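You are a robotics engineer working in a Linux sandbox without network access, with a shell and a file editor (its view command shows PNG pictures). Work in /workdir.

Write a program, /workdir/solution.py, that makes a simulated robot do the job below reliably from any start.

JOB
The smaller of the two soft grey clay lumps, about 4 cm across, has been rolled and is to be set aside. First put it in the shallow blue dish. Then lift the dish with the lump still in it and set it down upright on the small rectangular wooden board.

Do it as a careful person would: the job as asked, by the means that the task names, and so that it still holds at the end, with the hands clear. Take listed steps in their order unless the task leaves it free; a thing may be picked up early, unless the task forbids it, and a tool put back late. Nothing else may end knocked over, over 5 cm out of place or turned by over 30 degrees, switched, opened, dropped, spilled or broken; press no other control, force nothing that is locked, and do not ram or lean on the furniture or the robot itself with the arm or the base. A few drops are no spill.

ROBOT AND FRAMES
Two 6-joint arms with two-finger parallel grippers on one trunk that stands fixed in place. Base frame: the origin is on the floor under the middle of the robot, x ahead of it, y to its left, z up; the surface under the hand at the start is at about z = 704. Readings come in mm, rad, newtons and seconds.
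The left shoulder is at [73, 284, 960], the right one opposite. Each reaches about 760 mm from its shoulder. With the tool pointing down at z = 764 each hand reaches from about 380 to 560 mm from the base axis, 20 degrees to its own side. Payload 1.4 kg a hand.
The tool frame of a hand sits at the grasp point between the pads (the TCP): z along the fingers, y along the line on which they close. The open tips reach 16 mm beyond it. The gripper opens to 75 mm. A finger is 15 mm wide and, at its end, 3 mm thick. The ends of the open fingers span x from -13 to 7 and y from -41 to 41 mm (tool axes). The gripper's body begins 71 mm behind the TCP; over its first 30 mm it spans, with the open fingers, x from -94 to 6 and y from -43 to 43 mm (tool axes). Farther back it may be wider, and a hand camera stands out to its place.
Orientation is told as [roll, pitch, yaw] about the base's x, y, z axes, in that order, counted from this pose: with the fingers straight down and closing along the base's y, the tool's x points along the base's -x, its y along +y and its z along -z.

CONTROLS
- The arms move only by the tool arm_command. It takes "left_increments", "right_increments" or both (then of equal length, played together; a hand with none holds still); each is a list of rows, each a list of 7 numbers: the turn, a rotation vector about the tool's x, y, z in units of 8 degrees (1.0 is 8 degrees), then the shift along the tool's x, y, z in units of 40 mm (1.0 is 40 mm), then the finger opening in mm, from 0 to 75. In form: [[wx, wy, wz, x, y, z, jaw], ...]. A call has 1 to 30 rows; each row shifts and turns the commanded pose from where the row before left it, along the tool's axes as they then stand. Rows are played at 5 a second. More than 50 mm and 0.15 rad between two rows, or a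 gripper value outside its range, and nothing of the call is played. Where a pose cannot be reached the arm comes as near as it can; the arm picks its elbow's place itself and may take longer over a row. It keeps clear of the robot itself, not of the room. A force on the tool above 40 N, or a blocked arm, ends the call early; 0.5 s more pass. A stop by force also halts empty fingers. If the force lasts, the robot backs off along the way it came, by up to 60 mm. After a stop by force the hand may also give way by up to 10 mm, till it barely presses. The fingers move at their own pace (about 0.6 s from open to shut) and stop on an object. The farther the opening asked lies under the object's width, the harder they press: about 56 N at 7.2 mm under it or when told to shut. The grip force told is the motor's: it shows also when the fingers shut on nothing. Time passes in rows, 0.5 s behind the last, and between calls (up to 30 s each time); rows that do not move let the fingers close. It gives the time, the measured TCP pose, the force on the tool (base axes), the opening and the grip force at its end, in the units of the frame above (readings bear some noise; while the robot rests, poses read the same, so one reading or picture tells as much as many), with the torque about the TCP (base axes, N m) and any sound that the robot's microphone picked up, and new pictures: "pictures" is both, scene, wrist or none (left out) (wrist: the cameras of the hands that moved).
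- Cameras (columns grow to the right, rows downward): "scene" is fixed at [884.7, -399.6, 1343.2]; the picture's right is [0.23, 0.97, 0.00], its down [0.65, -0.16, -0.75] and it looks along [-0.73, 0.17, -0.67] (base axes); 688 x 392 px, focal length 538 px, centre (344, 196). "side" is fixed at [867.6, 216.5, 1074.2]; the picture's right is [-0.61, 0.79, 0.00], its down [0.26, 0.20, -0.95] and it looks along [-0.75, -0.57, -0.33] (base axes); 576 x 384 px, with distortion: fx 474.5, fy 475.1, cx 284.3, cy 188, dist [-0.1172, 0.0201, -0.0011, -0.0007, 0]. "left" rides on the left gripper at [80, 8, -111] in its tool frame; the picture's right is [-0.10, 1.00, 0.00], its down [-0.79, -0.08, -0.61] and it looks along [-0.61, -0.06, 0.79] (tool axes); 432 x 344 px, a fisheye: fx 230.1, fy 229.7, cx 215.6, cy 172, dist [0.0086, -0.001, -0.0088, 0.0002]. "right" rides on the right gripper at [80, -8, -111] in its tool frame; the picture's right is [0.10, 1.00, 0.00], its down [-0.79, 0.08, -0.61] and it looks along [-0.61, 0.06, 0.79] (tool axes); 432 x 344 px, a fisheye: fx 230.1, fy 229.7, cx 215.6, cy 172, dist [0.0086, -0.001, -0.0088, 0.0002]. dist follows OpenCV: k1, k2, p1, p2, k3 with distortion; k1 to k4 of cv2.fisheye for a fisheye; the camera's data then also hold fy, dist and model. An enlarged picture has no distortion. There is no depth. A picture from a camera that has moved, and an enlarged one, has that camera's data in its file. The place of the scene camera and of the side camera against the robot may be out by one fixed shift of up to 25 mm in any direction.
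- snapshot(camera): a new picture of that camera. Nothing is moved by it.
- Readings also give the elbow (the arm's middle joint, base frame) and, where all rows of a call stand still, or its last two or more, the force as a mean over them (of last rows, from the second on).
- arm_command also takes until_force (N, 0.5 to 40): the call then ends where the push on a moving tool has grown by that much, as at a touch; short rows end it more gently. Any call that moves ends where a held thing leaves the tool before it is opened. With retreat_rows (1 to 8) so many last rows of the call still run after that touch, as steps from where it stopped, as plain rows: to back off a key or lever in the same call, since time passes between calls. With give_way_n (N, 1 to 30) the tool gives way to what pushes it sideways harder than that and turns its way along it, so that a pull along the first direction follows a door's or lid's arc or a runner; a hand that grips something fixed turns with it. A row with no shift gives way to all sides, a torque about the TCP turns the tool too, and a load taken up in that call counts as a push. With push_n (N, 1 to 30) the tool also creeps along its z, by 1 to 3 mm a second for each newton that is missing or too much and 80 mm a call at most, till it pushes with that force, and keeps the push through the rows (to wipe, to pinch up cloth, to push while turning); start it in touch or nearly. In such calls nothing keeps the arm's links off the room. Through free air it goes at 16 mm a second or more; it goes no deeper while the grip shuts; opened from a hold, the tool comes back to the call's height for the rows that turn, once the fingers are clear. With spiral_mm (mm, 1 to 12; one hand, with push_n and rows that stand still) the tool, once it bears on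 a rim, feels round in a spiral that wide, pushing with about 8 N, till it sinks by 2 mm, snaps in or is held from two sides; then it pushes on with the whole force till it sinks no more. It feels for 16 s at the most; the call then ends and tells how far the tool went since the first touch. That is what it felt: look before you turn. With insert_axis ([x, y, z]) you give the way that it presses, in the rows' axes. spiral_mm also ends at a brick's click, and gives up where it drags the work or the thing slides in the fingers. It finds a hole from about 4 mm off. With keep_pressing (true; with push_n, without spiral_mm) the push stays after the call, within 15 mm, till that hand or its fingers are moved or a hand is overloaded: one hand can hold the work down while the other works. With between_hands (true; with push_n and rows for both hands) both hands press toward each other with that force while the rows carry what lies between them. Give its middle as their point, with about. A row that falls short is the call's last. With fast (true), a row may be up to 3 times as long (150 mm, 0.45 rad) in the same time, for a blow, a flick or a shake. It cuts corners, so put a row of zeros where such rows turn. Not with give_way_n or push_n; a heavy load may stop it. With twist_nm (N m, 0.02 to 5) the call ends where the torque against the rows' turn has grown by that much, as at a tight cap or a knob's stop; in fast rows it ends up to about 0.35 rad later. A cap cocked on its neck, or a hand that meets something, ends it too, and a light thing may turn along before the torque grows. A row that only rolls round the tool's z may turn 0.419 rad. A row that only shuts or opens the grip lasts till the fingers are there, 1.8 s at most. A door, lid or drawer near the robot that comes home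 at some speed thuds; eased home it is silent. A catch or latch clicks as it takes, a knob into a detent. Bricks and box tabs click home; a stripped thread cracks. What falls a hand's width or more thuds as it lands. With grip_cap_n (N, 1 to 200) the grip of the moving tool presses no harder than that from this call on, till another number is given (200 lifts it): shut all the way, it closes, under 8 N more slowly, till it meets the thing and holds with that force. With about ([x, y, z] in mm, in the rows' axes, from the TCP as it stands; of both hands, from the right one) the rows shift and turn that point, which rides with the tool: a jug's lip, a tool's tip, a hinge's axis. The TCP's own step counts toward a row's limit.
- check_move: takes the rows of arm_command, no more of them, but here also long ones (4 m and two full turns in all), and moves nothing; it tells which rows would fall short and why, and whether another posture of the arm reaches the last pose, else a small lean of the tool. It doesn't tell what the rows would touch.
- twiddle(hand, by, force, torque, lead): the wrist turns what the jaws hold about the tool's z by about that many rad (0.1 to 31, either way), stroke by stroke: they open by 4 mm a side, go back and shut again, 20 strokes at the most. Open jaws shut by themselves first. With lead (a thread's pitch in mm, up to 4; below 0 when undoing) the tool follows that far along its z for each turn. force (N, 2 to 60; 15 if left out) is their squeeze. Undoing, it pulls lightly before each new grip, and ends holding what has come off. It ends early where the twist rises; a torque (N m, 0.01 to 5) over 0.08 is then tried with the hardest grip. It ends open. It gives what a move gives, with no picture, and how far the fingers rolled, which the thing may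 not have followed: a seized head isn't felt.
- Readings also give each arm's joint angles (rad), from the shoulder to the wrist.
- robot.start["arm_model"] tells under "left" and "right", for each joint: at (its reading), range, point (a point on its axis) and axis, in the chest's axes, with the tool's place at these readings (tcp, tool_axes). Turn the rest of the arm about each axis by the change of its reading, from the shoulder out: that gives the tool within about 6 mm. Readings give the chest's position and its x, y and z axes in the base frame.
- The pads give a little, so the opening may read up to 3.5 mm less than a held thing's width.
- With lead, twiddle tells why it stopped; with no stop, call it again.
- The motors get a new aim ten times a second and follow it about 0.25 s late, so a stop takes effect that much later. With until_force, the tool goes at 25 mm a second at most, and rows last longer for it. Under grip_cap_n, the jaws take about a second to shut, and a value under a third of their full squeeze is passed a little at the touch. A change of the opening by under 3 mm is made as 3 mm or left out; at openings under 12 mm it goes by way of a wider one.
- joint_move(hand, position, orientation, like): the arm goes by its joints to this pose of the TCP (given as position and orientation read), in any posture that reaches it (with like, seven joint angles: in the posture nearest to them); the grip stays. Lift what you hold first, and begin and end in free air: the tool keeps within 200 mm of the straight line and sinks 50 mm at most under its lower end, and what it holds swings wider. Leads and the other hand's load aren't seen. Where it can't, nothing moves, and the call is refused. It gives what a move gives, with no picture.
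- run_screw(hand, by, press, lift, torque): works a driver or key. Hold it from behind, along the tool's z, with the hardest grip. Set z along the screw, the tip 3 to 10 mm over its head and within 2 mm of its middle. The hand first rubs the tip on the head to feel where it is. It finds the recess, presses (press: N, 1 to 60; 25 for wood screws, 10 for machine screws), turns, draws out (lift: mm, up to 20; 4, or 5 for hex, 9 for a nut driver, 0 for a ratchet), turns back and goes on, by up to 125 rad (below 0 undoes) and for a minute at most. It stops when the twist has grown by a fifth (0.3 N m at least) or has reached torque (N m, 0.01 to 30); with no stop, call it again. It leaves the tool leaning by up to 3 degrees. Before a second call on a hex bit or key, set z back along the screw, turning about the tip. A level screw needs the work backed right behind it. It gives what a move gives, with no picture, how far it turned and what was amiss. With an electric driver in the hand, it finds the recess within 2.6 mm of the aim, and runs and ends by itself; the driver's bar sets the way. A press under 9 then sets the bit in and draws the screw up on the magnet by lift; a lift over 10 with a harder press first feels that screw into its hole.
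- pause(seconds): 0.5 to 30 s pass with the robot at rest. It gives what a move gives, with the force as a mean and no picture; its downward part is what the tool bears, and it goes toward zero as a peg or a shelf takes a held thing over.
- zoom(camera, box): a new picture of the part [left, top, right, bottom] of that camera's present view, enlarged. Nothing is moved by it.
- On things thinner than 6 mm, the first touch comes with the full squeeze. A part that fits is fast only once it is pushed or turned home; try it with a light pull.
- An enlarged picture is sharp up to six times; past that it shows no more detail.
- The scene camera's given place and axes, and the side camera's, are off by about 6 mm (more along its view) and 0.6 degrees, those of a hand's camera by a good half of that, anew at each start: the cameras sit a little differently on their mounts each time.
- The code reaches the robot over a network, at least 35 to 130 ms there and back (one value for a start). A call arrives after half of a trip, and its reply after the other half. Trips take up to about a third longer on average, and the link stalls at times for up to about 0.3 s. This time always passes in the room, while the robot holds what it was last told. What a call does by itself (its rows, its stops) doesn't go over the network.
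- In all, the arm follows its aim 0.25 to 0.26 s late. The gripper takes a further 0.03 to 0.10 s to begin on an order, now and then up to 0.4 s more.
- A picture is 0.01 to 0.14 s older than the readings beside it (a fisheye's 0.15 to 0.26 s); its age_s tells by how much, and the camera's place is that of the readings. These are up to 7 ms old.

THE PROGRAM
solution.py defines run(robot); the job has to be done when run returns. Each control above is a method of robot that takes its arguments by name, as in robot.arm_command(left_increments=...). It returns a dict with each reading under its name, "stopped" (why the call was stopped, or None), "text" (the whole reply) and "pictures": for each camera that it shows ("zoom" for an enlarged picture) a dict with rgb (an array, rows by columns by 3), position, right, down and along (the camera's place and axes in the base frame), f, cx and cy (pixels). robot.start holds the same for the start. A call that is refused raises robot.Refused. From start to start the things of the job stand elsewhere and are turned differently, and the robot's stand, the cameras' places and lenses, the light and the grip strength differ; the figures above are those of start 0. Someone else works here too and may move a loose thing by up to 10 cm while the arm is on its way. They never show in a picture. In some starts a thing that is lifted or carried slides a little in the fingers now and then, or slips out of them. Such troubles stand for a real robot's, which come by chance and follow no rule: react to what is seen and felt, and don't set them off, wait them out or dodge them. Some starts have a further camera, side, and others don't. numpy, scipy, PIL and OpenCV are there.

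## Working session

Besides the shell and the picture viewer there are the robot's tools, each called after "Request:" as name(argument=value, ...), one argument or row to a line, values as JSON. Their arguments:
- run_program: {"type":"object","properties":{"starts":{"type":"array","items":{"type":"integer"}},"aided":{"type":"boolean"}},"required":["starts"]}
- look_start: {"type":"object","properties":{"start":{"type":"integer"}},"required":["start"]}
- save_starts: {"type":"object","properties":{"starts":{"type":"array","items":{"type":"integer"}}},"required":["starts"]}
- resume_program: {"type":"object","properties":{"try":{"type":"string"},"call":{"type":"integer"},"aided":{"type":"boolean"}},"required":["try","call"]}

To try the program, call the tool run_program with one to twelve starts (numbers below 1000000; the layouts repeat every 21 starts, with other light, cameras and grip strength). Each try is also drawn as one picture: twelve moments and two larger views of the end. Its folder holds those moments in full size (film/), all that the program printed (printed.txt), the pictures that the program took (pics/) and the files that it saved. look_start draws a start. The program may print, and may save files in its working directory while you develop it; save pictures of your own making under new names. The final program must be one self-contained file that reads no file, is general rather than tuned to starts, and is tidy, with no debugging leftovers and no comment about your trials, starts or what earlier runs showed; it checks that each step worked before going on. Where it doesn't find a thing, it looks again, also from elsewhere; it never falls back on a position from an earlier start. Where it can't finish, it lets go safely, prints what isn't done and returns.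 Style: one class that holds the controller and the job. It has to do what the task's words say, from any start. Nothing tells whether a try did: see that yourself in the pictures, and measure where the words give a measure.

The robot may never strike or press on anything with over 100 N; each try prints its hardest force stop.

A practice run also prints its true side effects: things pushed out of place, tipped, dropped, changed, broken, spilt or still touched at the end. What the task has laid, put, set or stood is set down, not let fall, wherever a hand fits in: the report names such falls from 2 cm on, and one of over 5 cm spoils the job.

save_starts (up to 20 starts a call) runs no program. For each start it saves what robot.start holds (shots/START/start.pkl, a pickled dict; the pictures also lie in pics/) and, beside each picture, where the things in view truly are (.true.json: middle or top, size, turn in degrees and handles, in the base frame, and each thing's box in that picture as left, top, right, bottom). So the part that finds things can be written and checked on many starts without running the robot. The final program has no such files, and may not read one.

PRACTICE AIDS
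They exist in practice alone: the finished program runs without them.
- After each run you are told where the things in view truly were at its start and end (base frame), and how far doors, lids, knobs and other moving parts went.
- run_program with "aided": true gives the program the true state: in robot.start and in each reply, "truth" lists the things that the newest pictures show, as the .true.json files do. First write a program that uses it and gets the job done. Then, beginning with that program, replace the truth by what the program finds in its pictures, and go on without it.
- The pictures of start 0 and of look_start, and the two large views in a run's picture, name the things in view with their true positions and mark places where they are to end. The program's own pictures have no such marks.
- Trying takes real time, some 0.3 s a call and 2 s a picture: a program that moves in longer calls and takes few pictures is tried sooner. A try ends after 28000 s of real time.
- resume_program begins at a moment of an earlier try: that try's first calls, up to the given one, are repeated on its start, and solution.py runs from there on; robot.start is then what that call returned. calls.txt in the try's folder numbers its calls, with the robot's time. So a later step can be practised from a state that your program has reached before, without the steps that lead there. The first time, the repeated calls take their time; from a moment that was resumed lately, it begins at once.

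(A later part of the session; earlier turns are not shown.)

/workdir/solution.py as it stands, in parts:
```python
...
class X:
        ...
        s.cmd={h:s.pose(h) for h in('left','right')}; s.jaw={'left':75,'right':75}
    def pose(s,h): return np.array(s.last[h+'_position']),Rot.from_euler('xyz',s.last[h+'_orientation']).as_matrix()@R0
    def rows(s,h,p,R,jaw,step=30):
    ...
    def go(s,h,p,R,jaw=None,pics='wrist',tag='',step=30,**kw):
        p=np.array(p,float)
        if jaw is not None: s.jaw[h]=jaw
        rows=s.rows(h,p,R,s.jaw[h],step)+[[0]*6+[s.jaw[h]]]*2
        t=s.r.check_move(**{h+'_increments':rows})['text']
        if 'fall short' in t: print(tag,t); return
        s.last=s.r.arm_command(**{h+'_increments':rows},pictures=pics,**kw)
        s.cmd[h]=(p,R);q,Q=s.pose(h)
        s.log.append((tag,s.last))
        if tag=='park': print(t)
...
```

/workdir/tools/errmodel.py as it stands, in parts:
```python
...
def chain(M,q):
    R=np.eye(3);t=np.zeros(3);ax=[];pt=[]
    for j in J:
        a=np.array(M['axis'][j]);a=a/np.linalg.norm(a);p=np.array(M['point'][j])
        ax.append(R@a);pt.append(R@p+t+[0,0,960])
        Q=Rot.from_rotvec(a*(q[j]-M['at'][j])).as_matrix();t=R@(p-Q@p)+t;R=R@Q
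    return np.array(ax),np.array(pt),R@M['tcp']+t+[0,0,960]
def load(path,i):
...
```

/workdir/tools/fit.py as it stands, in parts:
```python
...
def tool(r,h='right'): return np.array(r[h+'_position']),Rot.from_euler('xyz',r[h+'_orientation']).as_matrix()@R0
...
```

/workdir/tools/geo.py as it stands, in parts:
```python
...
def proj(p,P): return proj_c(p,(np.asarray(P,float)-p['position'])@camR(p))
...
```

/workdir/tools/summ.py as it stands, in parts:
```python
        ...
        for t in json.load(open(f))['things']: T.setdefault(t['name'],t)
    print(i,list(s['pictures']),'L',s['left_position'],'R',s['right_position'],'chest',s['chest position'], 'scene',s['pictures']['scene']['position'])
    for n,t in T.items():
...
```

View /workdir/view/a.png

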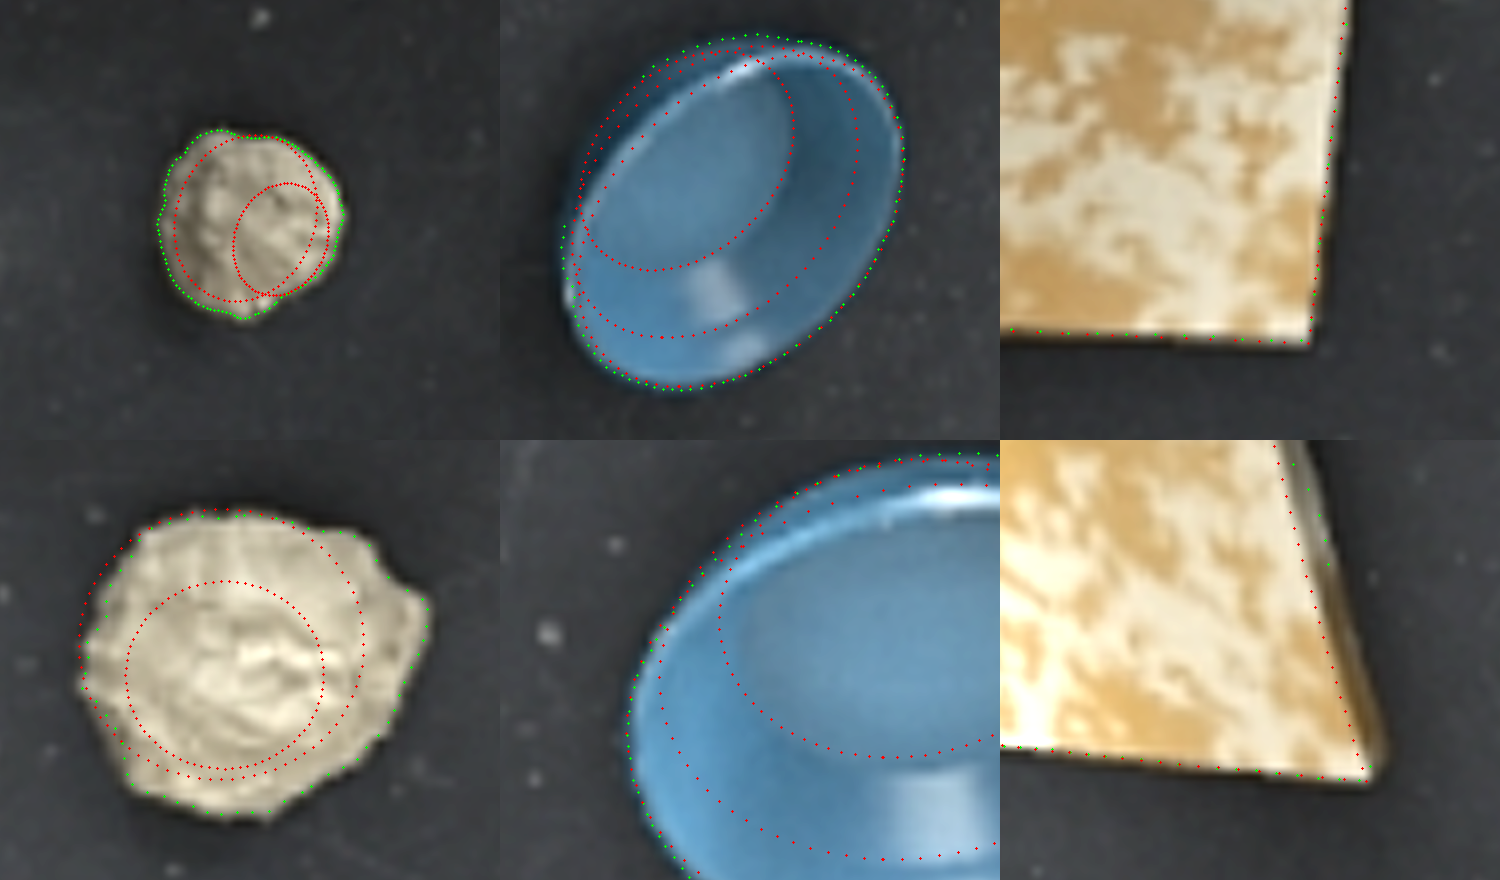

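```bash
cd /workdir
python3 - <<'E'
import sys; sys.path[:0]=['tools','dev']
from fit import *
L=pickle.load(open('runs/003_start0/log.pkl','rb'));D=dict(L)
p=D['zhand2']['pictures']['zoom'];tp,tR=tool(D['L780y'])
# rectify the near finger's plane (tool y = -40)
X,Z=np.meshgrid(np.arange(50,-130,-.25),np.arange(-130,40,.25))
P=tp+np.dstack([X,np.full(X.shape,-42.),Z])@tR.T
im=cv2.remap(p['rgb'][...,::-1],proj(p,P).astype(np.float32),None,cv2.INTER_CUBIC);im=cv2.convertScaleAbs(im,alpha=2.2)
for k in range(0,720,40): cv2.line(im,(k,0),(k,700),(0,255,255),1) if k%80==0 else 0; cv2.line(im,(0,k),(720,k),(0,255,255),1) if k%80==0 else 0
p=D['zfing']['pictures']['zoom'];p=D['L780']['pictures']['right'];tp,tR=tool(D['L780'])
Y,Z=np.meshgrid(np.arange(-90,90,.25),np.arange(-130,40,.25))
P=tp+np.dstack([np.full(Y.shape,6.),Y,Z])@tR.T
im2=cv2.remap(p['rgb'][...,::-1],proj(p,P).astype(np.float32),None,cv2.INTER_CUBIC);im2=cv2.convertScaleAbs(im2,alpha=2)
for k in range(40,720,80): cv2.line(im2,(k,0),(k,700),(0,255,255),1); cv2.line(im2,(0,k),(720,k),(0,255,255),1)
cv2.imwrite('view/a.png',np.hstack([im,im2])[160:])
E
```

```text
(no output)
```

View /workdir/view/a.png

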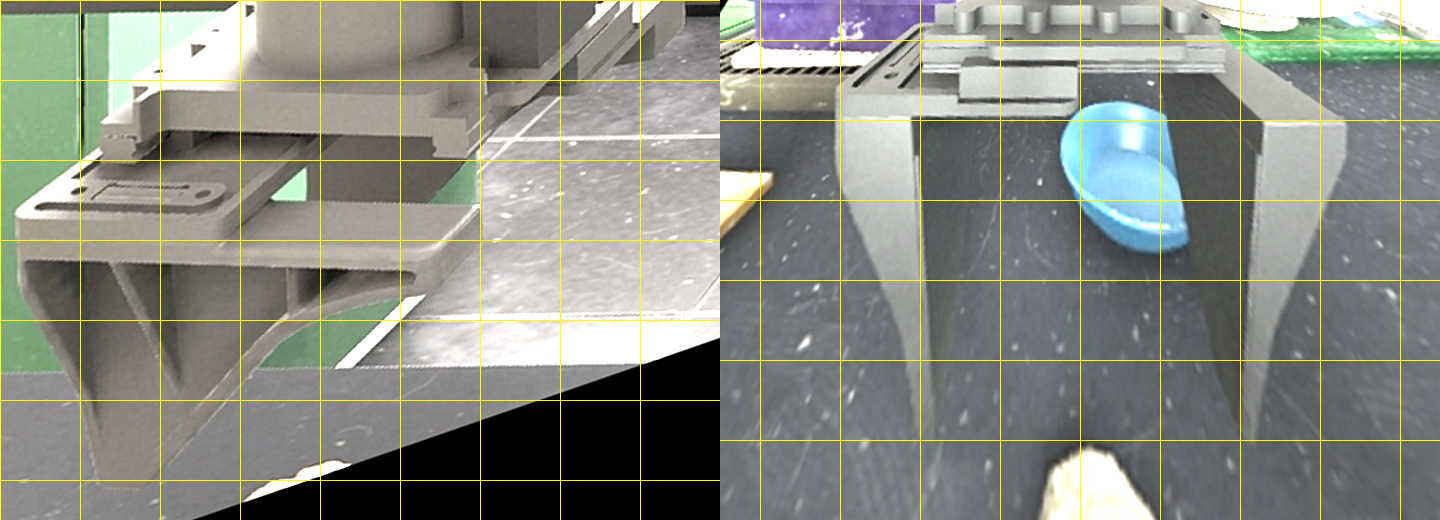

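```bash
cd /workdir
python3 - <<'E'
import sys,re; sys.path[:0]=['tools','dev']
from errmodel import *
from fit import tool
L=pickle.load(open('runs/003_start0/log.pkl','rb'));M=L[0][1]['arm_model']['right']
txt=open('runs/003_start0/printed.txt').read();q0=np.array(L[0][1]['right_joint angles'])[J]
D=dict(L)
for m in re.finditer(r'(\S+) right cmd \[.*?\] err \[(.*?)\] rot \[(.*?)\]',txt):
    r=D[m[1]];e=np.array(m[2].split(),float);w=np.radians(np.array(m[3].split(),float))
    ax,pt,tcp=chain(M,r['right_joint angles']);Jm=np.vstack([np.cross(ax,tcp-pt).T,ax.T])
    q=np.array(r['right_joint angles'])[J]
    print(f'{m[1]:8} lag mrad',(1000*np.linalg.solve(Jm,np.r_[e,w])).round(),'dq',(q-q0).round(2));q0=q
E
cat runs/003_start0/calls.txt | sed -n '4,8p' | cut -c1-200
```

```text
look     lag mrad [ -3. -14.  14.  -9.  -7.  -7.] dq [ 0.3   0.08 -0.09  0.01 -0.    0.3 ]
still    lag mrad [ -3. -14.  14.  -9.  -7.  -7.] dq [0. 0. 0. 0. 0. 0.]
look2    lag mrad [ -1. -10.  -3.   1.  -5.  -3.] dq [ 0.    0.09  0.17 -0.25  0.    0.  ]
look3    lag mrad [ -2.   8.  14. -10.  -6.  -4.] dq [-0.   -0.06 -0.17  0.26  0.   -0.  ]
look4    lag mrad [ -3. -10.  -5.   2.  -8.  -5.] dq [ 0.17  0.04  0.03 -0.09 -0.    0.18]
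look5    lag mrad [ 3.  5. 15. -9. -4.  3.] dq [-0.17 -0.04 -0.03  0.1   0.   -0.17]
yaw45    lag mrad [-3.  8.  1. -1. -3.  2.] dq [ 0.09 -0.01  0.12 -0.12  0.   -0.68]
yaw90    lag mrad [-4.  6.  0. -1. -1.  8.] dq [ 0.06 -0.11  0.12 -0.02  0.   -0.72]
yaw-45   lag mrad [ 5.  9. -2. -0.  0. -6.] dq [-0.24  0.09 -0.11  0.02  0.    2.09]
roll25   lag mrad [  4. -10.  10.  -8.   6.   1.] dq [-0.12  0.08 -0.04  0.02 -0.43 -0.91]
L830     lag mrad [ 0. -9. 12. -8. -5. -3.] dq [ 0.66  0.09  0.11 -0.27  0.42  0.67]
L780     lag mrad [  0. -11.  -1.  -2.  -5.  -3.] dq [ 0.    0.11  0.05 -0.17  0.    0.  ]
L780y    lag mrad [-2. 13. -4.  2.  2.  7.] dq [ 0.18 -0.01  0.05 -0.02  0.01 -1.38]
L830b    lag mrad [ 5. 10. -3. -1.  1. -3.] dq [-0.17 -0.08 -0.12  0.2   0.    1.38]
D830     lag mrad [  5. -15.  11.  -8.   2.   3.] dq [-0.06  0.44 -0.76  0.3   0.   -0.05]
D790     lag mrad [  6. -11. -11.   8.   3.   4.] dq [ 0.    0.06  0.04 -0.1   0.    0.  ]
Droll    lag mrad [ 4. 16. -3.  0. 11.  5.] dq [-0.24 -0.12  0.35 -0.3  -0.42 -0.22]
Droll2   lag mrad [ 3. 15.  9. -8.  7.  6.] dq [-0.   -0.08 -0.03  0.11 -0.01  0.  ]
Broll    lag mrad [  1. -13.   7.  -4.  -7.   5.] dq [-0.83  0.1  -0.23  0.46  0.06 -0.89]
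Broll2   lag mrad [  2. -17.   1.  -1.  -5.   6.] dq [ 0.    0.1   0.05 -0.16  0.   -0.  ]
4 3.3 s arm_command
5 5.2 s arm_command
6 5.3 s zoom
7 6.6 s arm_command
8 8.3 s arm_command
```

```bash
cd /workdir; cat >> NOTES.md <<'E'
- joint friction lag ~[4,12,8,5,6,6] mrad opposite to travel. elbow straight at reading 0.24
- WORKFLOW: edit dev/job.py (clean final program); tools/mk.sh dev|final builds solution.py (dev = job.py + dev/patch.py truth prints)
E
cat > dev/job.py <<'E'
"""Put the small clay lump in the blue dish, then set the dish on the wooden board.

The right arm does the work. Every picture of its hand camera is laid flat on the table, the
outlines of lump, dish and board are fitted, and a filter updates their places together with the
error of the arm's own readings. Units are mm, rad and N, in the base frame.
"""
import itertools

import cv2
import numpy as np
from scipy.optimize import least_squares
from scipy.spatial.transform import Rotation

TABLE = 704.0
UP = np.array([0.0, 0.0, 1.0])
TOOL_DOWN = np.diag([-1.0, 1.0, -1.0])

# The things: round ones as (height, radius) rings, the board as a slab.
DISH_RINGS = np.array([(30, 47.5), (26, 46.5), (21, 45), (16, 43), (11, 40), (5, 36), (0, 32.5)])
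LUMP_RINGS = np.array([(2, 19), (7, 21), (12, 20), (17, 17), (21, 13.5), (24, 9), (26, 3)])
DISH_HEIGHT, DISH_FLOOR = 31.0, 4.5
BOARD_HALF, BOARD_HEIGHT = np.array([100.0, 60.0]), 9.0

# The fingers: sections (z, least x, thickness) in tool axes; their front edge is at x = 7.
FINGER = ((16, -7, 3), (6, -13, 4), (-4, -20, 6), (-14, -28, 8), (-24, -37, 11))
TIP = 16.0

# The grips.
LUMP_GRIP, LUMP_OPENING, LUMP_GRIP_HEIGHT = 5.0, 66.0, 20.0
DISH_GRIP, DISH_OPENING = 200.0, 20.0
WALL_LEAN, WALL_RADIUS, WALL_HEIGHT = np.radians(22), 39.5, 14.0

# The arm: its joints among the seven readings, and how far friction keeps each from its aim.
JOINTS = [0, 1, 3, 4, 5, 6]
FRICTION_LAG = np.array([0.003, 0.010, 0.006, 0.004, 0.005, 0.005])

# The stretch of table that is searched, one pixel to the mm.
PLAN_X, PLAN_Y, PLAN_Z = (120, 700), (-720, 280), TABLE + 15

# The filter's state: reading errors of the joints and of the TCP, then the things.
JOINT_ERROR, TCP_ERROR = slice(0, 6), slice(6, 9)
THINGS = {"board": slice(9, 12), "dish": slice(12, 16), "lump": slice(16, 18)}
UNKNOWN = {"board": (60, 60, 0.5), "dish": (60, 60, 0.02, 0.02), "lump": (60, 60)}
# How well an outline is known: its scatter in mm, and as how many points a whole one counts.
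OUTLINE = {"board": (0.8, 16), "dish": (1.0, 8), "lump": (2.5, 5)}


class ClayJob:
    """The controller and the job. A step that goes wrong raises RuntimeError."""

    def __init__(self, robot):
        self.robot = robot
        self.reply = robot.start
        self.arm = robot.start["arm_model"]["right"]
        self.jaw = 75.0
        self.travel = np.zeros(6)
        self.held = None
        self.held_points = None
        self.carried = False
        self.state = np.zeros(18)
        self.cov = np.diag(np.r_[0.02, 0.02, 0.02, 0.04, 0.03, 0.04, 5, 5, 4,
                                 np.concatenate([UNKNOWN[kind] for kind in THINGS])] ** 2)
        self.last_view = (self.joints(), self.read_pose()[0])
        self.known = set()

    # ---------------------------------------------------------------- kinematics

    @staticmethod
    def turn(vector):
        return Rotation.from_rotvec(vector).as_matrix()

    @staticmethod
    def twist(start, end):
        """The shift and the turn (base axes) that lead from one pose to another."""
        return np.r_[end[0] - start[0], Rotation.from_matrix(end[1] @ start[1].T).as_rotvec()]

    @staticmethod
    def attitude(yaw, pitch=0.0, roll=0.0):
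        """Tool axes with the fingers leaning ahead by pitch and to the left by roll."""
        return Rotation.from_euler("ZXY", [yaw, roll, -pitch]).as_matrix() @ TOOL_DOWN

    def joints(self):
        return np.array(self.reply["right_joint angles"])[JOINTS]

    def read_pose(self, hand="right"):
        axes = Rotation.from_euler("xyz", self.reply[hand + "_orientation"]).as_matrix() @ TOOL_DOWN
        return np.array(self.reply[hand + "_position"], float), axes

    def forward(self, angles):
        """The tool's pose and the arm's Jacobian at these joint angles."""
        rotation = np.array(self.robot.start["chest axes"], float).T
        shift = np.array(self.robot.start["chest position"], float)
        axes, points = [], []
        for joint, angle in zip(JOINTS, angles):
            axis, point = np.array(self.arm["axis"][joint]), np.array(self.arm["point"][joint])
            axes.append(rotation @ axis)
            points.append(rotation @ point + shift)
            rotation = rotation @ cv2.Rodrigues(axis * (angle - self.arm["at"][joint]))[0]
            shift = points[-1] - rotation @ point
        tcp = rotation @ self.arm["tcp"] + shift
        jacobian = np.hstack([np.cross(axes, tcp - np.array(points)), axes]).T
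        return (tcp, rotation @ np.array(self.arm["tool_axes"]).T), jacobian

    def inverse(self, pose):
        """Joint angles for a pose, or None where it is out of reach."""
        weight = np.array([1, 1, 1, 200, 200, 200])
        bearing = self.bearing(pose[0])
        yaw = self.wrap(np.arctan2(-pose[1][0, 1], pose[1][1, 1]) - bearing)
        angles = np.array([bearing, 0.6, 1.7, 0.8, np.pi / 2, -yaw])
        for _ in range(25):
            reached, jacobian = self.forward(angles)
            error, jacobian = self.twist(reached, pose) * weight, jacobian * weight[:, None]
            if np.linalg.norm(error) < 0.5:
                return angles
            step = np.linalg.solve(jacobian.T @ jacobian + 100 * np.eye(6), jacobian.T @ error)
            angles = angles + step / max(1.0, np.abs(step).max() / 0.4)
        return None

    def strain(self, pose):
        """0 for an easy pose, more near joint limits or a straight elbow, inf beyond them."""
        angles = self.inverse(pose)
        if angles is None:
            return np.inf
        low, high = np.array(self.arm["range"])[JOINTS].T
        low[2] += 0.35
        margin = np.minimum(angles - low, high - angles)
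        return np.inf if margin.min() < 0.1 else np.sum(np.maximum(1 - margin / 0.55, 0) ** 2) * 4

    def bearing(self, point):
        """The direction in which the arm has to point to get there."""
        offset = point[:2] - np.add(self.arm["point"][0], self.robot.start["chest position"])[:2]
        return np.arctan2(offset[1], offset[0])

    @staticmethod
    def wrap(angle):
        return (angle + np.pi) % (2 * np.pi) - np.pi

    def pose(self):
        """Where the right hand truly is: its reading, corrected by the filter."""
        position, axes = self.read_pose()
        error = self.forward(self.joints())[1][3:] @ self.state[JOINT_ERROR]
        return position + self.state[TCP_ERROR], self.turn(error) @ axes

    # ---------------------------------------------------------------- motion

    def rows(self, axes, twist, jaw, step):
        """Rows for a straight, evenly turning move that starts with these tool axes."""
        count = int(np.clip(np.ceil(max(np.linalg.norm(twist[:3]) / step,
                                        np.linalg.norm(twist[3:]) / min(0.12, step / 200))), 1, 28))
        shift, turn = twist[:3] / count, twist[3:] / count
        return [[*(axes.T @ turn / np.radians(8)), *((self.turn(turn * k) @ axes).T @ shift / 40), jaw]
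                for k in range(count)]

    def send(self, rows, pictures="none", **options):
        rows = [[float(value) for value in row] for row in rows]
        self.reply = self.robot.arm_command(right_increments=rows, pictures=pictures, **options)
        if self.reply["stopped"]:
            self.travel[:] = 0
            raise RuntimeError(f"the arm stopped: {self.reply['stopped']}")

    def still(self, count=1):
        return [[0] * 6 + [self.jaw]] * count

    def plan(self, target, step):
        """Rows to a true pose, with the friction of joints that change direction made up for."""
        angles = self.inverse(target)
        if angles is None:
            raise RuntimeError("a pose is out of reach")
        jacobian = self.forward(angles)[1]
        reading = (target[0] - self.state[TCP_ERROR],
                   self.turn(-jacobian[3:] @ self.state[JOINT_ERROR]) @ target[1])
        twist = self.twist(self.read_pose(), reading)
        change = np.linalg.lstsq(jacobian, twist, rcond=None)[0]
        travel = np.clip(self.travel + change / 0.004 * (abs(change) > 0.002), -1, 1)
        twist = twist + jacobian @ (FRICTION_LAG * (travel - self.travel))
        return self.rows(self.read_pose()[1], twist, self.jaw, step), travel

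    def move(self, target, step=30.0, within=6.0, tries=3):
        """Go to a true pose and make up for what the soft joints leave undone."""
        for _ in range(tries):
            rows, self.travel = self.plan(target, step)
            self.send(rows + self.still())
            error = self.twist(self.pose(), target)
            if np.linalg.norm(error[:3]) < within and np.linalg.norm(error[3:]) < 0.03:
                break
        return np.linalg.norm(error[:3])

    def shift(self, offset, **options):
        position, axes = self.pose()
        return self.move((position + offset, axes), **options)

    def in_reach(self, target):
        """Whether the robot can take the straight way there without meeting itself."""
        report = self.robot.check_move(right_increments=self.plan(target, 45.0)[0])
        return "fall short" not in report["text"]

    def grip(self, opening, force=None):
        self.jaw = float(np.clip(opening, 0, 75))
        if force is None:
            self.send(self.still(3))
        else:
            self.send(self.still(9), grip_cap_n=force)
        return self.reply["right_width"]

    def lower_until_it_rests(self, height):
        """Sink in short steps till the hand no longer follows; height is where that is expected."""
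        position, axes = self.pose()
        if position[2] > height + 12:
            self.move((np.r_[position[:2], height + 10], axes), step=10.0, tries=1)
        lag = 0.0
        for _ in range(14):
            now = self.pose()[0]
            self.move((np.r_[position[:2], now[2] - 4], axes), step=4.0, tries=1)
            lag = max(0.0, 0.85 * lag + 4 - (now[2] - self.pose()[0][2]))
            if lag > 6:
                self.send(self.rows(self.read_pose()[1], np.r_[UP * lag, 0, 0, 0], self.jaw, 10.0))
                return
        raise RuntimeError("found nothing to set it down on")

    def park_left_arm(self):
        """Take the left hand to its own side, out of the right arm's way."""
        pose = self.read_pose("left")
        shoulder = np.add(self.robot.start["arm_model"]["left"]["point"][0], self.robot.start["chest position"])
        target = (np.r_[shoulder[:2] + (250, 80), TABLE + 260], self.attitude(0.0))
        rows = self.rows(pose[1], self.twist(pose, target), 75.0, 35.0)
        self.reply = self.robot.arm_command(left_increments=rows, pictures="none")

    # ---------------------------------------------------------------- pictures

    def camera(self, reply, name):
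        """A picture with its camera's place; that of the right hand is corrected by the filter."""
        cam = dict(reply["pictures"][name])
        cam["origin"] = np.array(cam["position"], float)
        cam["axes"] = np.array([cam["right"], cam["down"], cam["along"]], float).T
        if name == "right":
            read, cam["tool"] = self.read_pose(), self.pose()
            correction = cam["tool"][1] @ read[1].T
            cam["origin"] = cam["tool"][0] + correction @ (cam["origin"] - read[0])
            cam["axes"] = correction @ cam["axes"]
        return cam

    @staticmethod
    def project(cam, points):
        """The pixels of points, and which of the points lie in the lens's field."""
        x, y, z = np.moveaxis((points - cam["origin"]) @ cam["axes"], -1, 0)
        radius = np.hypot(x, y) + 1e-9
        angle = np.arctan2(radius, z)
        if cam.get("model") == "fisheye":
            bent = angle * np.polyval([*cam["dist"][::-1], 1.0], np.minimum(angle, 1.3) ** 2)
            a, b, ahead = bent * x / radius, bent * y / radius, angle < 1.05
        else:
            a, b, ahead = x / np.maximum(z, 1.0), y / np.maximum(z, 1.0), angle < 0.9
            if "dist" in cam:
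                k1, k2, p1, p2, k3 = cam["dist"]
                r2 = a * a + b * b
                gain = 1 + r2 * (k1 + r2 * (k2 + r2 * k3))
                a, b = (a * gain + 2 * p1 * a * b + p2 * (r2 + 2 * a * a),
                        b * gain + 2 * p2 * a * b + p1 * (r2 + 2 * b * b))
        pixels = np.stack([cam["f"] * a + cam["cx"], cam.get("fy", cam["f"]) * b + cam["cy"]], -1)
        return pixels - 0.5, ahead

    @staticmethod
    def ring_points(rings, margin=0.0):
        around = np.linspace(0, 2 * np.pi, 24, endpoint=False)
        return np.array([((radius + margin) * np.cos(a), (radius + margin) * np.sin(a), height)
                         for height, radius in rings for a in around])

    def hand_mask(self, cam):
        """The part of a hand picture that the gripper and its load hide."""
        half = self.reply["right_width"] / 2
        sections = ((19, (-8, 9), (-3, 6)), (-40, (-40, 10), (-3, 20)), (-72, (-60, 10), (-3, 30)))
        parts = [[(x, side * (half + y), z) for z, xs, ys in sections for x in xs for y in ys]
                 for side in (-1, 1)]
        parts.append([(x, y, z) for x in (-96, 10) for y in (-half - 32, 0, half + 32) for z in (-68, -130)])
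        if self.held:
            parts.append(self.held_points)
        mask = np.zeros(cam["rgb"].shape[:2], np.uint8)
        for part in parts:
            pixels, _ = self.project(cam, cam["tool"][0] + np.array(part) @ cam["tool"][1].T)
            cv2.fillConvexPoly(mask, cv2.convexHull(np.int32(pixels.round())), 1)
        return mask

    def plan_view(self, cam):
        """The table seen from above, with colours relative to the bare top, and what of it shows."""
        x, y = np.meshgrid(np.arange(*PLAN_X), np.arange(*PLAN_Y), indexing="ij")
        pixels, ahead = self.project(cam, np.dstack([x, y, np.full(x.shape, PLAN_Z)]))
        pixels = pixels.astype(np.float32)
        free = np.ones(cam["rgb"].shape[:2], np.uint8)
        if "tool" in cam:
            free -= self.hand_mask(cam)
        free[[0, -1]] = free[:, [0, -1]] = 0
        seen = ahead & (cv2.remap(free, pixels, None, cv2.INTER_NEAREST) > 0)
        rgb = cv2.remap(cam["rgb"].astype(np.float32), pixels, None, cv2.INTER_LINEAR)
        rgb = cv2.GaussianBlur(rgb, (0, 0), 0.7) + 1.0
        near = seen & (np.hypot(x - np.mean(PLAN_X), (y - np.mean(PLAN_Y)) / 2) < 170)
        sample = rgb[near if near.sum() > 20000 else seen][::7]
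        if len(sample):
            level = sample.sum(1)
            rgb /= np.median(sample[level < 1.6 * np.percentile(level, 20)], axis=0)
        return rgb, seen

    @staticmethod
    def blobs(mask, signal, clear, least, most):
        """Patches of a mask, with the exact edge points at which they border on clear ground."""
        disc = cv2.getStructuringElement(cv2.MORPH_ELLIPSE, (5, 5))
        mask = cv2.morphologyEx(mask.astype(np.uint8), cv2.MORPH_OPEN, disc)
        steps = np.arange(-6, 7.1, 0.5)
        corner = (PLAN_X[0], PLAN_Y[0])
        for contour in cv2.findContours(mask, cv2.RETR_EXTERNAL, cv2.CHAIN_APPROX_NONE)[0]:
            if not least < cv2.contourArea(contour) < most:
                continue
            points = contour[:, 0].astype(float)
            along = np.roll(points, -5, 0) - np.roll(points, 5, 0)
            normal = along[:, ::-1] * (-1, 1) / (np.linalg.norm(along, axis=1, keepdims=True) + 1e-6)
            stride = 1 + len(points) // 120
            points, normal = points[::stride], normal[::stride]
            probes = (points[:, None] + steps[:, None] * normal[:, None]).astype(np.float32)
            profile = cv2.remap(signal, probes, None, cv2.INTER_LINEAR)
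            inner, outer = profile[:, :7].mean(1, keepdims=True), profile[:, -5:].mean(1, keepdims=True)
            inside = np.clip(2.5 * (profile - outer) / np.maximum(inner - outer, 0.1) - 0.75, 0, 1)
            edge = points + normal * (steps[0] - 0.25 + 0.5 * inside.sum(1, keepdims=True))
            hull = cv2.convexHull(contour)
            good = cv2.remap(clear.astype(np.uint8), probes, None, cv2.INTER_NEAREST)[:, -5:].all(1)
            good &= np.array([cv2.pointPolygonTest(hull, tuple(point), True) < 4 for point in points])
            if good.sum() >= 12:
                yield {"region": cv2.drawContours(np.zeros_like(mask), [contour], -1, 1, -1) > 0,
                       "edge": edge[good][:, ::-1] + corner, "border": points[:, ::-1] + corner,
                       "length": good.sum() * stride}

    @staticmethod
    def gap(kind, shape, base, origin, rays, scale=1.0):
        """How far rays pass outside a thing that stands at this height (below 0: through it)."""
        rings = {"dish": DISH_RINGS, "lump": LUMP_RINGS, "board": np.array([[BOARD_HEIGHT], [3.0]])}[kind]
        reach = (base + rings[:, :1] - origin[2]) / rays[:, 2]
        dx = origin[0] + rays[:, 0] * reach - shape[0]
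        dy = origin[1] + rays[:, 1] * reach - shape[1]
        if kind == "board":
            c, s = np.cos(shape[2]), np.sin(shape[2])
            return np.maximum(abs(dx * c + dy * s) - scale * BOARD_HALF[0],
                              abs(dy * c - dx * s) - scale * BOARD_HALF[1]).min(0)
        r2 = dx * dx + dy * dy + 1e-9
        if len(shape) == 4:
            scale = scale + (shape[2] * (dx * dx - dy * dy) + shape[3] * 2 * dx * dy) / r2
        return (np.sqrt(r2) - rings[:, 1:] * scale).min(0)

    def fit(self, kind, blob, cam, base):
        """Fit a thing to a patch. The score is about the share of its outline that was found."""
        origin = cam["origin"]
        rays, border = (np.c_[blob[key], np.full(len(blob[key]), PLAN_Z)] - origin for key in ("edge", "border"))
        centre, _, angle = cv2.minAreaRect(blob["border"].astype(np.float32))
        guesses = [[*centre, np.radians(angle + a)] for a in (0, 90)] if kind == "board" else [[*centre]]

        def misfit(v):
            beyond = np.maximum(self.gap(kind, v[1:], base, origin, border, v[0]) - 3, 0)
            return np.r_[self.gap(kind, v[1:], base, origin, rays, v[0]), beyond, np.full(20, (v[0] - 1) / 0.04)]

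        best = min((least_squares(misfit, [1.0, *guess], loss="soft_l1", max_nfev=25,
                                  x_scale=[0.02, 1, 1, 0.01][:len(guess) + 1]) for guess in guesses),
                   key=lambda result: result.cost)
        fitting = abs(best.fun[:len(rays)]) < 4.5
        perimeter = {"board": 4 * BOARD_HALF.sum(), "dish": 260, "lump": 110}[kind]
        share = min(len(rays) / len(border), blob["length"] / perimeter)
        score = share * fitting.mean() ** 2 * np.exp(-((best.x[0] - 1) / 0.3) ** 2)
        return {"shape": best.x[1:], "rays": rays[fitting] @ cam["axes"], "score": score, "base": base}

    def detect(self, cam):
        """Everything in a picture that could be the board, the dish or the lump."""
        rgb, seen = self.plan_view(cam)
        red, green, blue = cv2.split(rgb)
        chroma = (blue - red) / (blue + red)
        is_blue = seen & (chroma > 0.11) & (blue > 1.25) & (green > 1.1 * red) & (blue > 0.95 * green)
        is_pale = seen & (chroma < -0.04) & (red > 1.75) & (red > 0.97 * green)
        is_table = seen & (red < 1.75) & (abs(chroma) < 0.12) & (green < 1.18 * red)
        patches = {
            "board": [blob for blob in self.blobs(is_pale, red, is_table, 3000, 40000)
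                      if np.mean(chroma[blob["region"]] < -0.22) > 0.15],
            "dish": self.blobs(is_blue, blue - red, seen & ~is_blue, 1500, 16000),
            "lump": [blob for blob in self.blobs(is_pale, red, is_table | (seen & (chroma > 0.02)), 500, 3200)
                     if np.median(chroma[blob["region"]]) > -0.22 and np.median(red[blob["region"]]) > 2.0],
        }
        found = {kind: [] for kind in THINGS}
        for kind, blobs in patches.items():
            for blob in blobs:
                match = self.fit(kind, blob, cam, TABLE)
                base = self.ground(kind, match["shape"])
                found[kind].append(match if base == TABLE else self.fit(kind, blob, cam, base))
        return found

    # ---------------------------------------------------------------- what is where

    def place(self, kind):
        """The middle of a thing's underside."""
        shape = self.state[THINGS[kind]]
        return np.r_[shape[:2], self.ground(kind, shape)]

    def over_board(self, point):
        """How far a point lies within the board's edges."""
        x, y, yaw = self.state[THINGS["board"]]
        local = self.turn(UP * -yaw)[:2, :2] @ (point[:2] - (x, y))
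        return np.min(BOARD_HALF - abs(local))

    def ground(self, kind, point):
        """The height at which a thing rests when it is put at this point."""
        if kind == "lump" and "dish" in self.known:
            if np.linalg.norm(point[:2] - self.place("dish")[:2]) < 32:
                return self.place("dish")[2] + DISH_FLOOR
        if kind != "board" and "board" in self.known and self.over_board(point) > 0:
            return TABLE + BOARD_HEIGHT
        return TABLE

    def relocate(self, kind, shape):
        """Start a thing's estimate anew from a rough place."""
        part = THINGS[kind]
        self.state[part] = np.r_[shape, 0, 0][:part.stop - part.start]
        self.cov[part] = self.cov[:, part] = 0
        self.cov[part, part] = np.diag(np.square(UNKNOWN[kind]))
        self.known.add(kind)

    def loosen(self, kind, by):
        """Allow for a thing having been shifted by about so many mm."""
        for index in range(THINGS[kind].start, THINGS[kind].start + 2):
            self.cov[index, index] += by ** 2

    def match(self, kind, candidates, cam):
        """The candidate that is this thing; one that has clearly moved is estimated anew."""
        shape = self.state[THINGS[kind]]
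        for candidate in sorted(candidates, key=lambda c: np.linalg.norm(c["shape"][:2] - shape[:2]) / 250 - c["score"]):
            moved = np.linalg.norm(candidate["shape"][:2] - shape[:2])
            if len(candidate["rays"]) < 10 or candidate["score"] < 0.12:
                continue
            gaps = self.gap(kind, shape, candidate["base"], cam["origin"], candidate["rays"] @ cam["axes"].T)
            if np.percentile(abs(gaps), 90) < 12:
                return candidate
            if candidate["score"] > 0.42 and moved < 140:
                self.relocate(kind, candidate["shape"])
                return candidate
        return None

    def update(self, cam, matches):
        """Fit the reading errors and the things' places to the outlines in a hand picture."""
        axes = self.forward(self.joints())[1][3:]
        tcp = cam["tool"][0]
        root = np.linalg.cholesky(self.cov)

        def misfit(v):
            change = root @ v
            turn = self.turn(axes @ change[JOINT_ERROR])
            origin = tcp + change[TCP_ERROR] + turn @ (cam["origin"] - tcp)
            terms = [v]
            for kind, match in matches.items():
                scatter, count = OUTLINE[kind]
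                gaps = self.gap(kind, (self.state + change)[THINGS[kind]], match["base"], origin,
                                match["rays"] @ (turn @ cam["axes"]).T) / scatter
                terms.append(gaps / (1 + (gaps / 2) ** 2) ** 0.25 * np.sqrt(count * match["score"] / len(gaps)))
            return np.concatenate(terms)

        result = least_squares(misfit, np.zeros(len(self.state)), max_nfev=30)
        self.state = self.state + root @ result.x
        self.cov = root @ np.linalg.inv(result.jac.T @ result.jac) @ root.T

    def look(self):
        """Take a hand picture at rest, update the estimates and tell which things it showed."""
        self.send(self.still(), pictures="wrist")
        angles, position = self.joints(), self.read_pose()[0]
        turned = abs(angles - self.last_view[0])
        drift = 0.4 + 0.03 * np.linalg.norm(position - self.last_view[1]) + 3 * turned[3:].max()
        self.cov[:9, :9] += np.diag(np.r_[0.001 + 0.012 * turned, drift, drift, 0.6 * drift] ** 2)
        self.last_view = (angles, position)
        cam = self.camera(self.reply, "right")
        found = self.detect(cam)
        matches = {kind: self.match(kind, found[kind], cam) for kind in THINGS
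                   if kind in self.known and self.held not in (kind, "dish") or kind == "board"}
        matches = {kind: match for kind, match in matches.items() if match}
        if matches:
            self.update(cam, matches)
        return {kind: match["score"] for kind, match in matches.items()}

    def search(self, kinds):
        """Look for things with the hand camera and the fixed ones; true ones show at the same place in several."""
        names = [name for name in ("right", "scene", "side") if name in self.robot.start["pictures"]]
        views = [self.detect(self.camera(self.robot.snapshot(camera=name), name)) for name in names]
        for kind in kinds:
            best, most = None, 0.85 if kind == "lump" else 0.55
            for view, trust in zip(views, (0.1, 0.0, -0.1)):
                for candidate in view[kind]:
                    support = sum(max((other["score"] for other in each[kind]
                                       if np.linalg.norm(other["shape"][:2] - candidate["shape"][:2]) < 65), default=0)
                                  for each in views)
                    support += trust + 0.3 * (candidate["score"] - 0.7)
                    if support > most:
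                        best, most = candidate, support
            if best:
                self.relocate(kind, best["shape"])

    def overview_pose(self, point):
        position = np.array([np.clip(point[0] - 30, 280, 400), np.clip(point[1], -480, -60), TABLE + 190])
        return position, self.attitude(0.0)

    def survey(self):
        """Make sure of all three things from above, looking from further places if need be."""
        missing = set(THINGS)
        if self.known != missing:
            self.search(THINGS)
        for attempt in range(8):
            places = [self.place(kind) for kind in THINGS if kind in missing & self.known]
            if places and attempt < 5:
                middle = (np.min(places, axis=0) + np.max(places, axis=0)) / 2
                middle[:2] += (0, 0) if attempt < 2 else (40 * (3 - attempt), 70 * (-1) ** attempt)
            else:
                middle = np.array([340.0, (-100, -270, -440)[attempt % 3]])
            self.jaw = 0.0
            self.move(self.overview_pose(middle), within=15.0)
            missing -= {kind for kind, score in self.look().items() if score > 0.35}
            if not missing:
                return
            self.search([kind for kind in THINGS if kind in missing])
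        raise RuntimeError("cannot see the " + " or the ".join(sorted(missing)))

    def lump_in_dish(self):
        return np.linalg.norm(self.place("lump")[:2] - self.place("dish")[:2]) < 28

    def dish_on_board(self):
        return self.over_board(self.place("dish")) > 42

    # ---------------------------------------------------------------- grips

    def finger_points(self, pose, opening):
        points = [(x, side * (opening / 2 + y), z) for z, back, thickness in FINGER
                  for x in (back, (back + 7) / 2, 7) for y in (0, thickness) for side in (-1, 1)]
        return pose[0] + np.array(points) @ pose[1].T

    def clearance(self, points, kind):
        """The least distance between points and a round thing."""
        offset = points - self.place(kind)
        radius, height = (DISH_RINGS[0, 1], DISH_HEIGHT) if kind == "dish" else (19.0, 24.0)
        return np.min(np.maximum(np.hypot(offset[:, 0], offset[:, 1]) - radius, offset[:, 2] - height))

    def awkwardness(self, pose, back):
        """The cost of a pose: strain there and on the way in, and a wrist that juts out ahead."""
        body = np.array([(-94, 0, -55), (-80, 0, -180), (-42, 60, -120), (-42, -60, -120), (80, 0, -111)])
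        ahead = (body @ pose[1].T)[:, 0].max()
        return (max(self.strain(pose), self.strain((pose[0] + back, pose[1]))) + (max(ahead - 50, 0) / 60) ** 2)

    def choose(self, options, what):
        """The cheapest of (cost, pose above, choice) that the arm can get to."""
        for cost, above, choice in sorted(options, key=lambda option: option[0])[:15]:
            if cost < np.inf and self.in_reach(above):
                return choice
        raise RuntimeError(f"cannot reach the {what}")

    def plan_lump_grip(self):
        """Tool axes for taking the lump with the fingers clear of dish and board."""
        position = self.place("lump") + UP * LUMP_GRIP_HEIGHT
        options = []
        for turn, pitch in itertools.product(np.radians(range(-100, 101, 20)), np.radians((0, 15, 28))):
            axes = self.attitude(self.bearing(position) + turn, pitch)
            points = np.vstack([self.finger_points((position, axes), opening) for opening in (LUMP_OPENING, 38)])
            room = self.clearance(points, "dish")
            if self.place("lump")[2] == TABLE:
                room = min(room, min(-self.over_board(point) for point in points[points[:, 2] < TABLE + 16]))
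            cost = (self.awkwardness((position, axes), UP * 50) + (max(16 - room, 0) / 6) ** 2
                    + 0.5 * turn ** 2 + 4 * (pitch - np.radians(15)) ** 2)
            options.append((cost, (position + UP * 50, axes), axes))
        return self.choose(options, "lump")

    def plan_lump_release(self, axes):
        """The turn of the hand that takes the held lump over the dish with the least tilt."""
        position = self.place("dish") + UP * (DISH_FLOOR + LUMP_GRIP_HEIGHT)
        bearing = self.bearing(position)
        outward = np.array([np.sin(bearing), -np.cos(bearing), 0.0])
        yaw = np.arctan2(-axes[0, 1], axes[1, 1])
        options = []
        for turn, tilt in itertools.product(np.radians((-60, -30, 0, 30, 60)), np.radians((-15, 0, 10, 20, 30))):
            turned = self.turn(outward * tilt) @ self.turn(UP * (bearing + turn - yaw)) @ axes
            cost = self.awkwardness((position, turned), UP * 40) + 0.5 * turn ** 2 + 12 * tilt ** 2
            options.append((cost, (position + UP * 40, turned), turned))
        return self.choose(options, "dish")

    def wall_grip(self, centre, yaw, side, pitch):
        """The pose that pinches the wall of a dish standing there, and the way back out along that wall."""
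        outward = side * np.array([np.sin(yaw), -np.cos(yaw), 0.0])
        axes = self.attitude(yaw, pitch, side * WALL_LEAN)
        tips = centre + outward * WALL_RADIUS + UP * WALL_HEIGHT
        return (tips - TIP * axes[:, 2], axes), outward * np.sin(WALL_LEAN) + UP * np.cos(WALL_LEAN)

    def plan_wall_grip(self):
        """Where to pinch the dish: clear of the lump, and in easy reach here and on the board."""
        dish, board = self.place("dish"), self.place("board") + UP * BOARD_HEIGHT
        options = []
        for turn, side, pitch in itertools.product(np.radians(range(-90, 91, 15)), (-1, 1), np.radians((0, 15, 30))):
            choice = (self.bearing(dish) + turn, side, pitch)
            pose, out = self.wall_grip(dish, *choice)
            cost = self.awkwardness(pose, out * 42)
            if cost < np.inf:
                room = self.clearance(self.finger_points(pose, DISH_OPENING), "lump")
                cost += self.awkwardness(self.wall_grip(board, self.bearing(board) + turn, side, pitch)[0], out * 42)
                cost += (max(8 - room, 0) / 5) ** 2 + 0.3 * turn ** 2 + 4 * (pitch - np.radians(15)) ** 2
                options.append((cost, (pose[0] + out * 42, pose[1]), choice))
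        return self.choose(options, "dish")

    def hover(self, kind, plan, pose_above):
        """Get above a thing, and follow it till two looks in a row show it at rest under the hand."""
        planned_for, choice, steady = None, None, 0
        for _ in range(9):
            before = self.place(kind)
            if planned_for is None or np.linalg.norm(before - planned_for) > 20:
                planned_for, choice = before, plan()
            target = pose_above(choice)
            if np.linalg.norm(target[0] - self.pose()[0]) > 3:
                self.move(target, step=15.0 if self.held else 25.0, within=3.0)
            if self.look().get(kind, 0) < 0.25:
                self.search([kind])
                steady = 0
                if np.linalg.norm(self.place(kind) - before) < 1e-6:
                    break
                continue
            steady = steady + 1 if np.linalg.norm(pose_above(choice)[0] - self.pose()[0]) < 7 else 0
            if steady == 2:
                return choice
        raise RuntimeError(f"lost sight of the {kind}")

    def take(self, kind, rings, margin):
        """Note that a thing now rides with the hand."""
        position, axes = self.pose()
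        self.held, self.held_from = kind, axes.T @ (self.place(kind) - position)
        self.held_points = (self.ring_points(rings, margin) + self.place(kind) - position) @ axes
        self.held_height = position[2] - self.place(kind)[2]

    def check_hold(self):
        least = {"lump": 20.0, "dish": 0.8}[self.held]
        if self.reply["right_width"] < least:
            raise RuntimeError(f"the {self.held} is not in the fingers")

    # ---------------------------------------------------------------- the job

    def put_lump_in_dish(self):
        self.carried = False
        self.jaw = LUMP_OPENING
        axes = self.hover("lump", self.plan_lump_grip,
                          lambda axes: (self.place("lump") + UP * (LUMP_GRIP_HEIGHT + 50), axes))
        self.move((self.place("lump") + UP * (LUMP_GRIP_HEIGHT + 18), axes), step=10.0, within=3.0)
        self.look()
        if np.linalg.norm((self.place("lump") - self.pose()[0])[:2]) > 9:
            raise RuntimeError("the lump has moved")
        self.move((self.place("lump") + UP * LUMP_GRIP_HEIGHT, axes), step=6.0, within=2.5)
        self.grip(0, LUMP_GRIP)
        self.take("lump", LUMP_RINGS, 6.0)
        self.check_hold()

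        over_rim = DISH_HEIGHT + 11 + self.held_height
        self.move((np.r_[self.pose()[0][:2], self.place("dish")[2] + over_rim], axes), step=8.0, within=4.0)
        self.check_hold()
        axes = self.hover("dish", lambda: self.plan_lump_release(axes),
                          lambda turned: (self.place("dish") + UP * over_rim, turned))
        self.check_hold()
        self.move((self.place("dish") + UP * (DISH_FLOOR + self.held_height + 10), axes), step=8.0, within=2.5)
        self.lower_until_it_rests(self.place("dish")[2] + DISH_FLOOR + self.held_height)
        self.release(10.0, UP)

    def put_dish_on_board(self):
        self.jaw = DISH_OPENING

        def above(choice):
            (position, axes), out = self.wall_grip(self.place("dish"), *choice)
            return position + out * 42, axes

        choice = self.hover("dish", self.plan_wall_grip, above)
        (position, axes), out = self.wall_grip(self.place("dish"), *choice)
        self.move((position + out * 22, axes), step=8.0, within=2.5)
        before = self.place("dish")
        self.look()
        if np.linalg.norm(self.place("dish") - before) > 9 or not self.lump_in_dish():
            raise RuntimeError("the dish or the lump has moved")
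        self.move(self.wall_grip(self.place("dish"), *choice)[0], step=6.0, within=2.5)
        self.grip(0, DISH_GRIP)
        self.take("dish", DISH_RINGS, 6.0)
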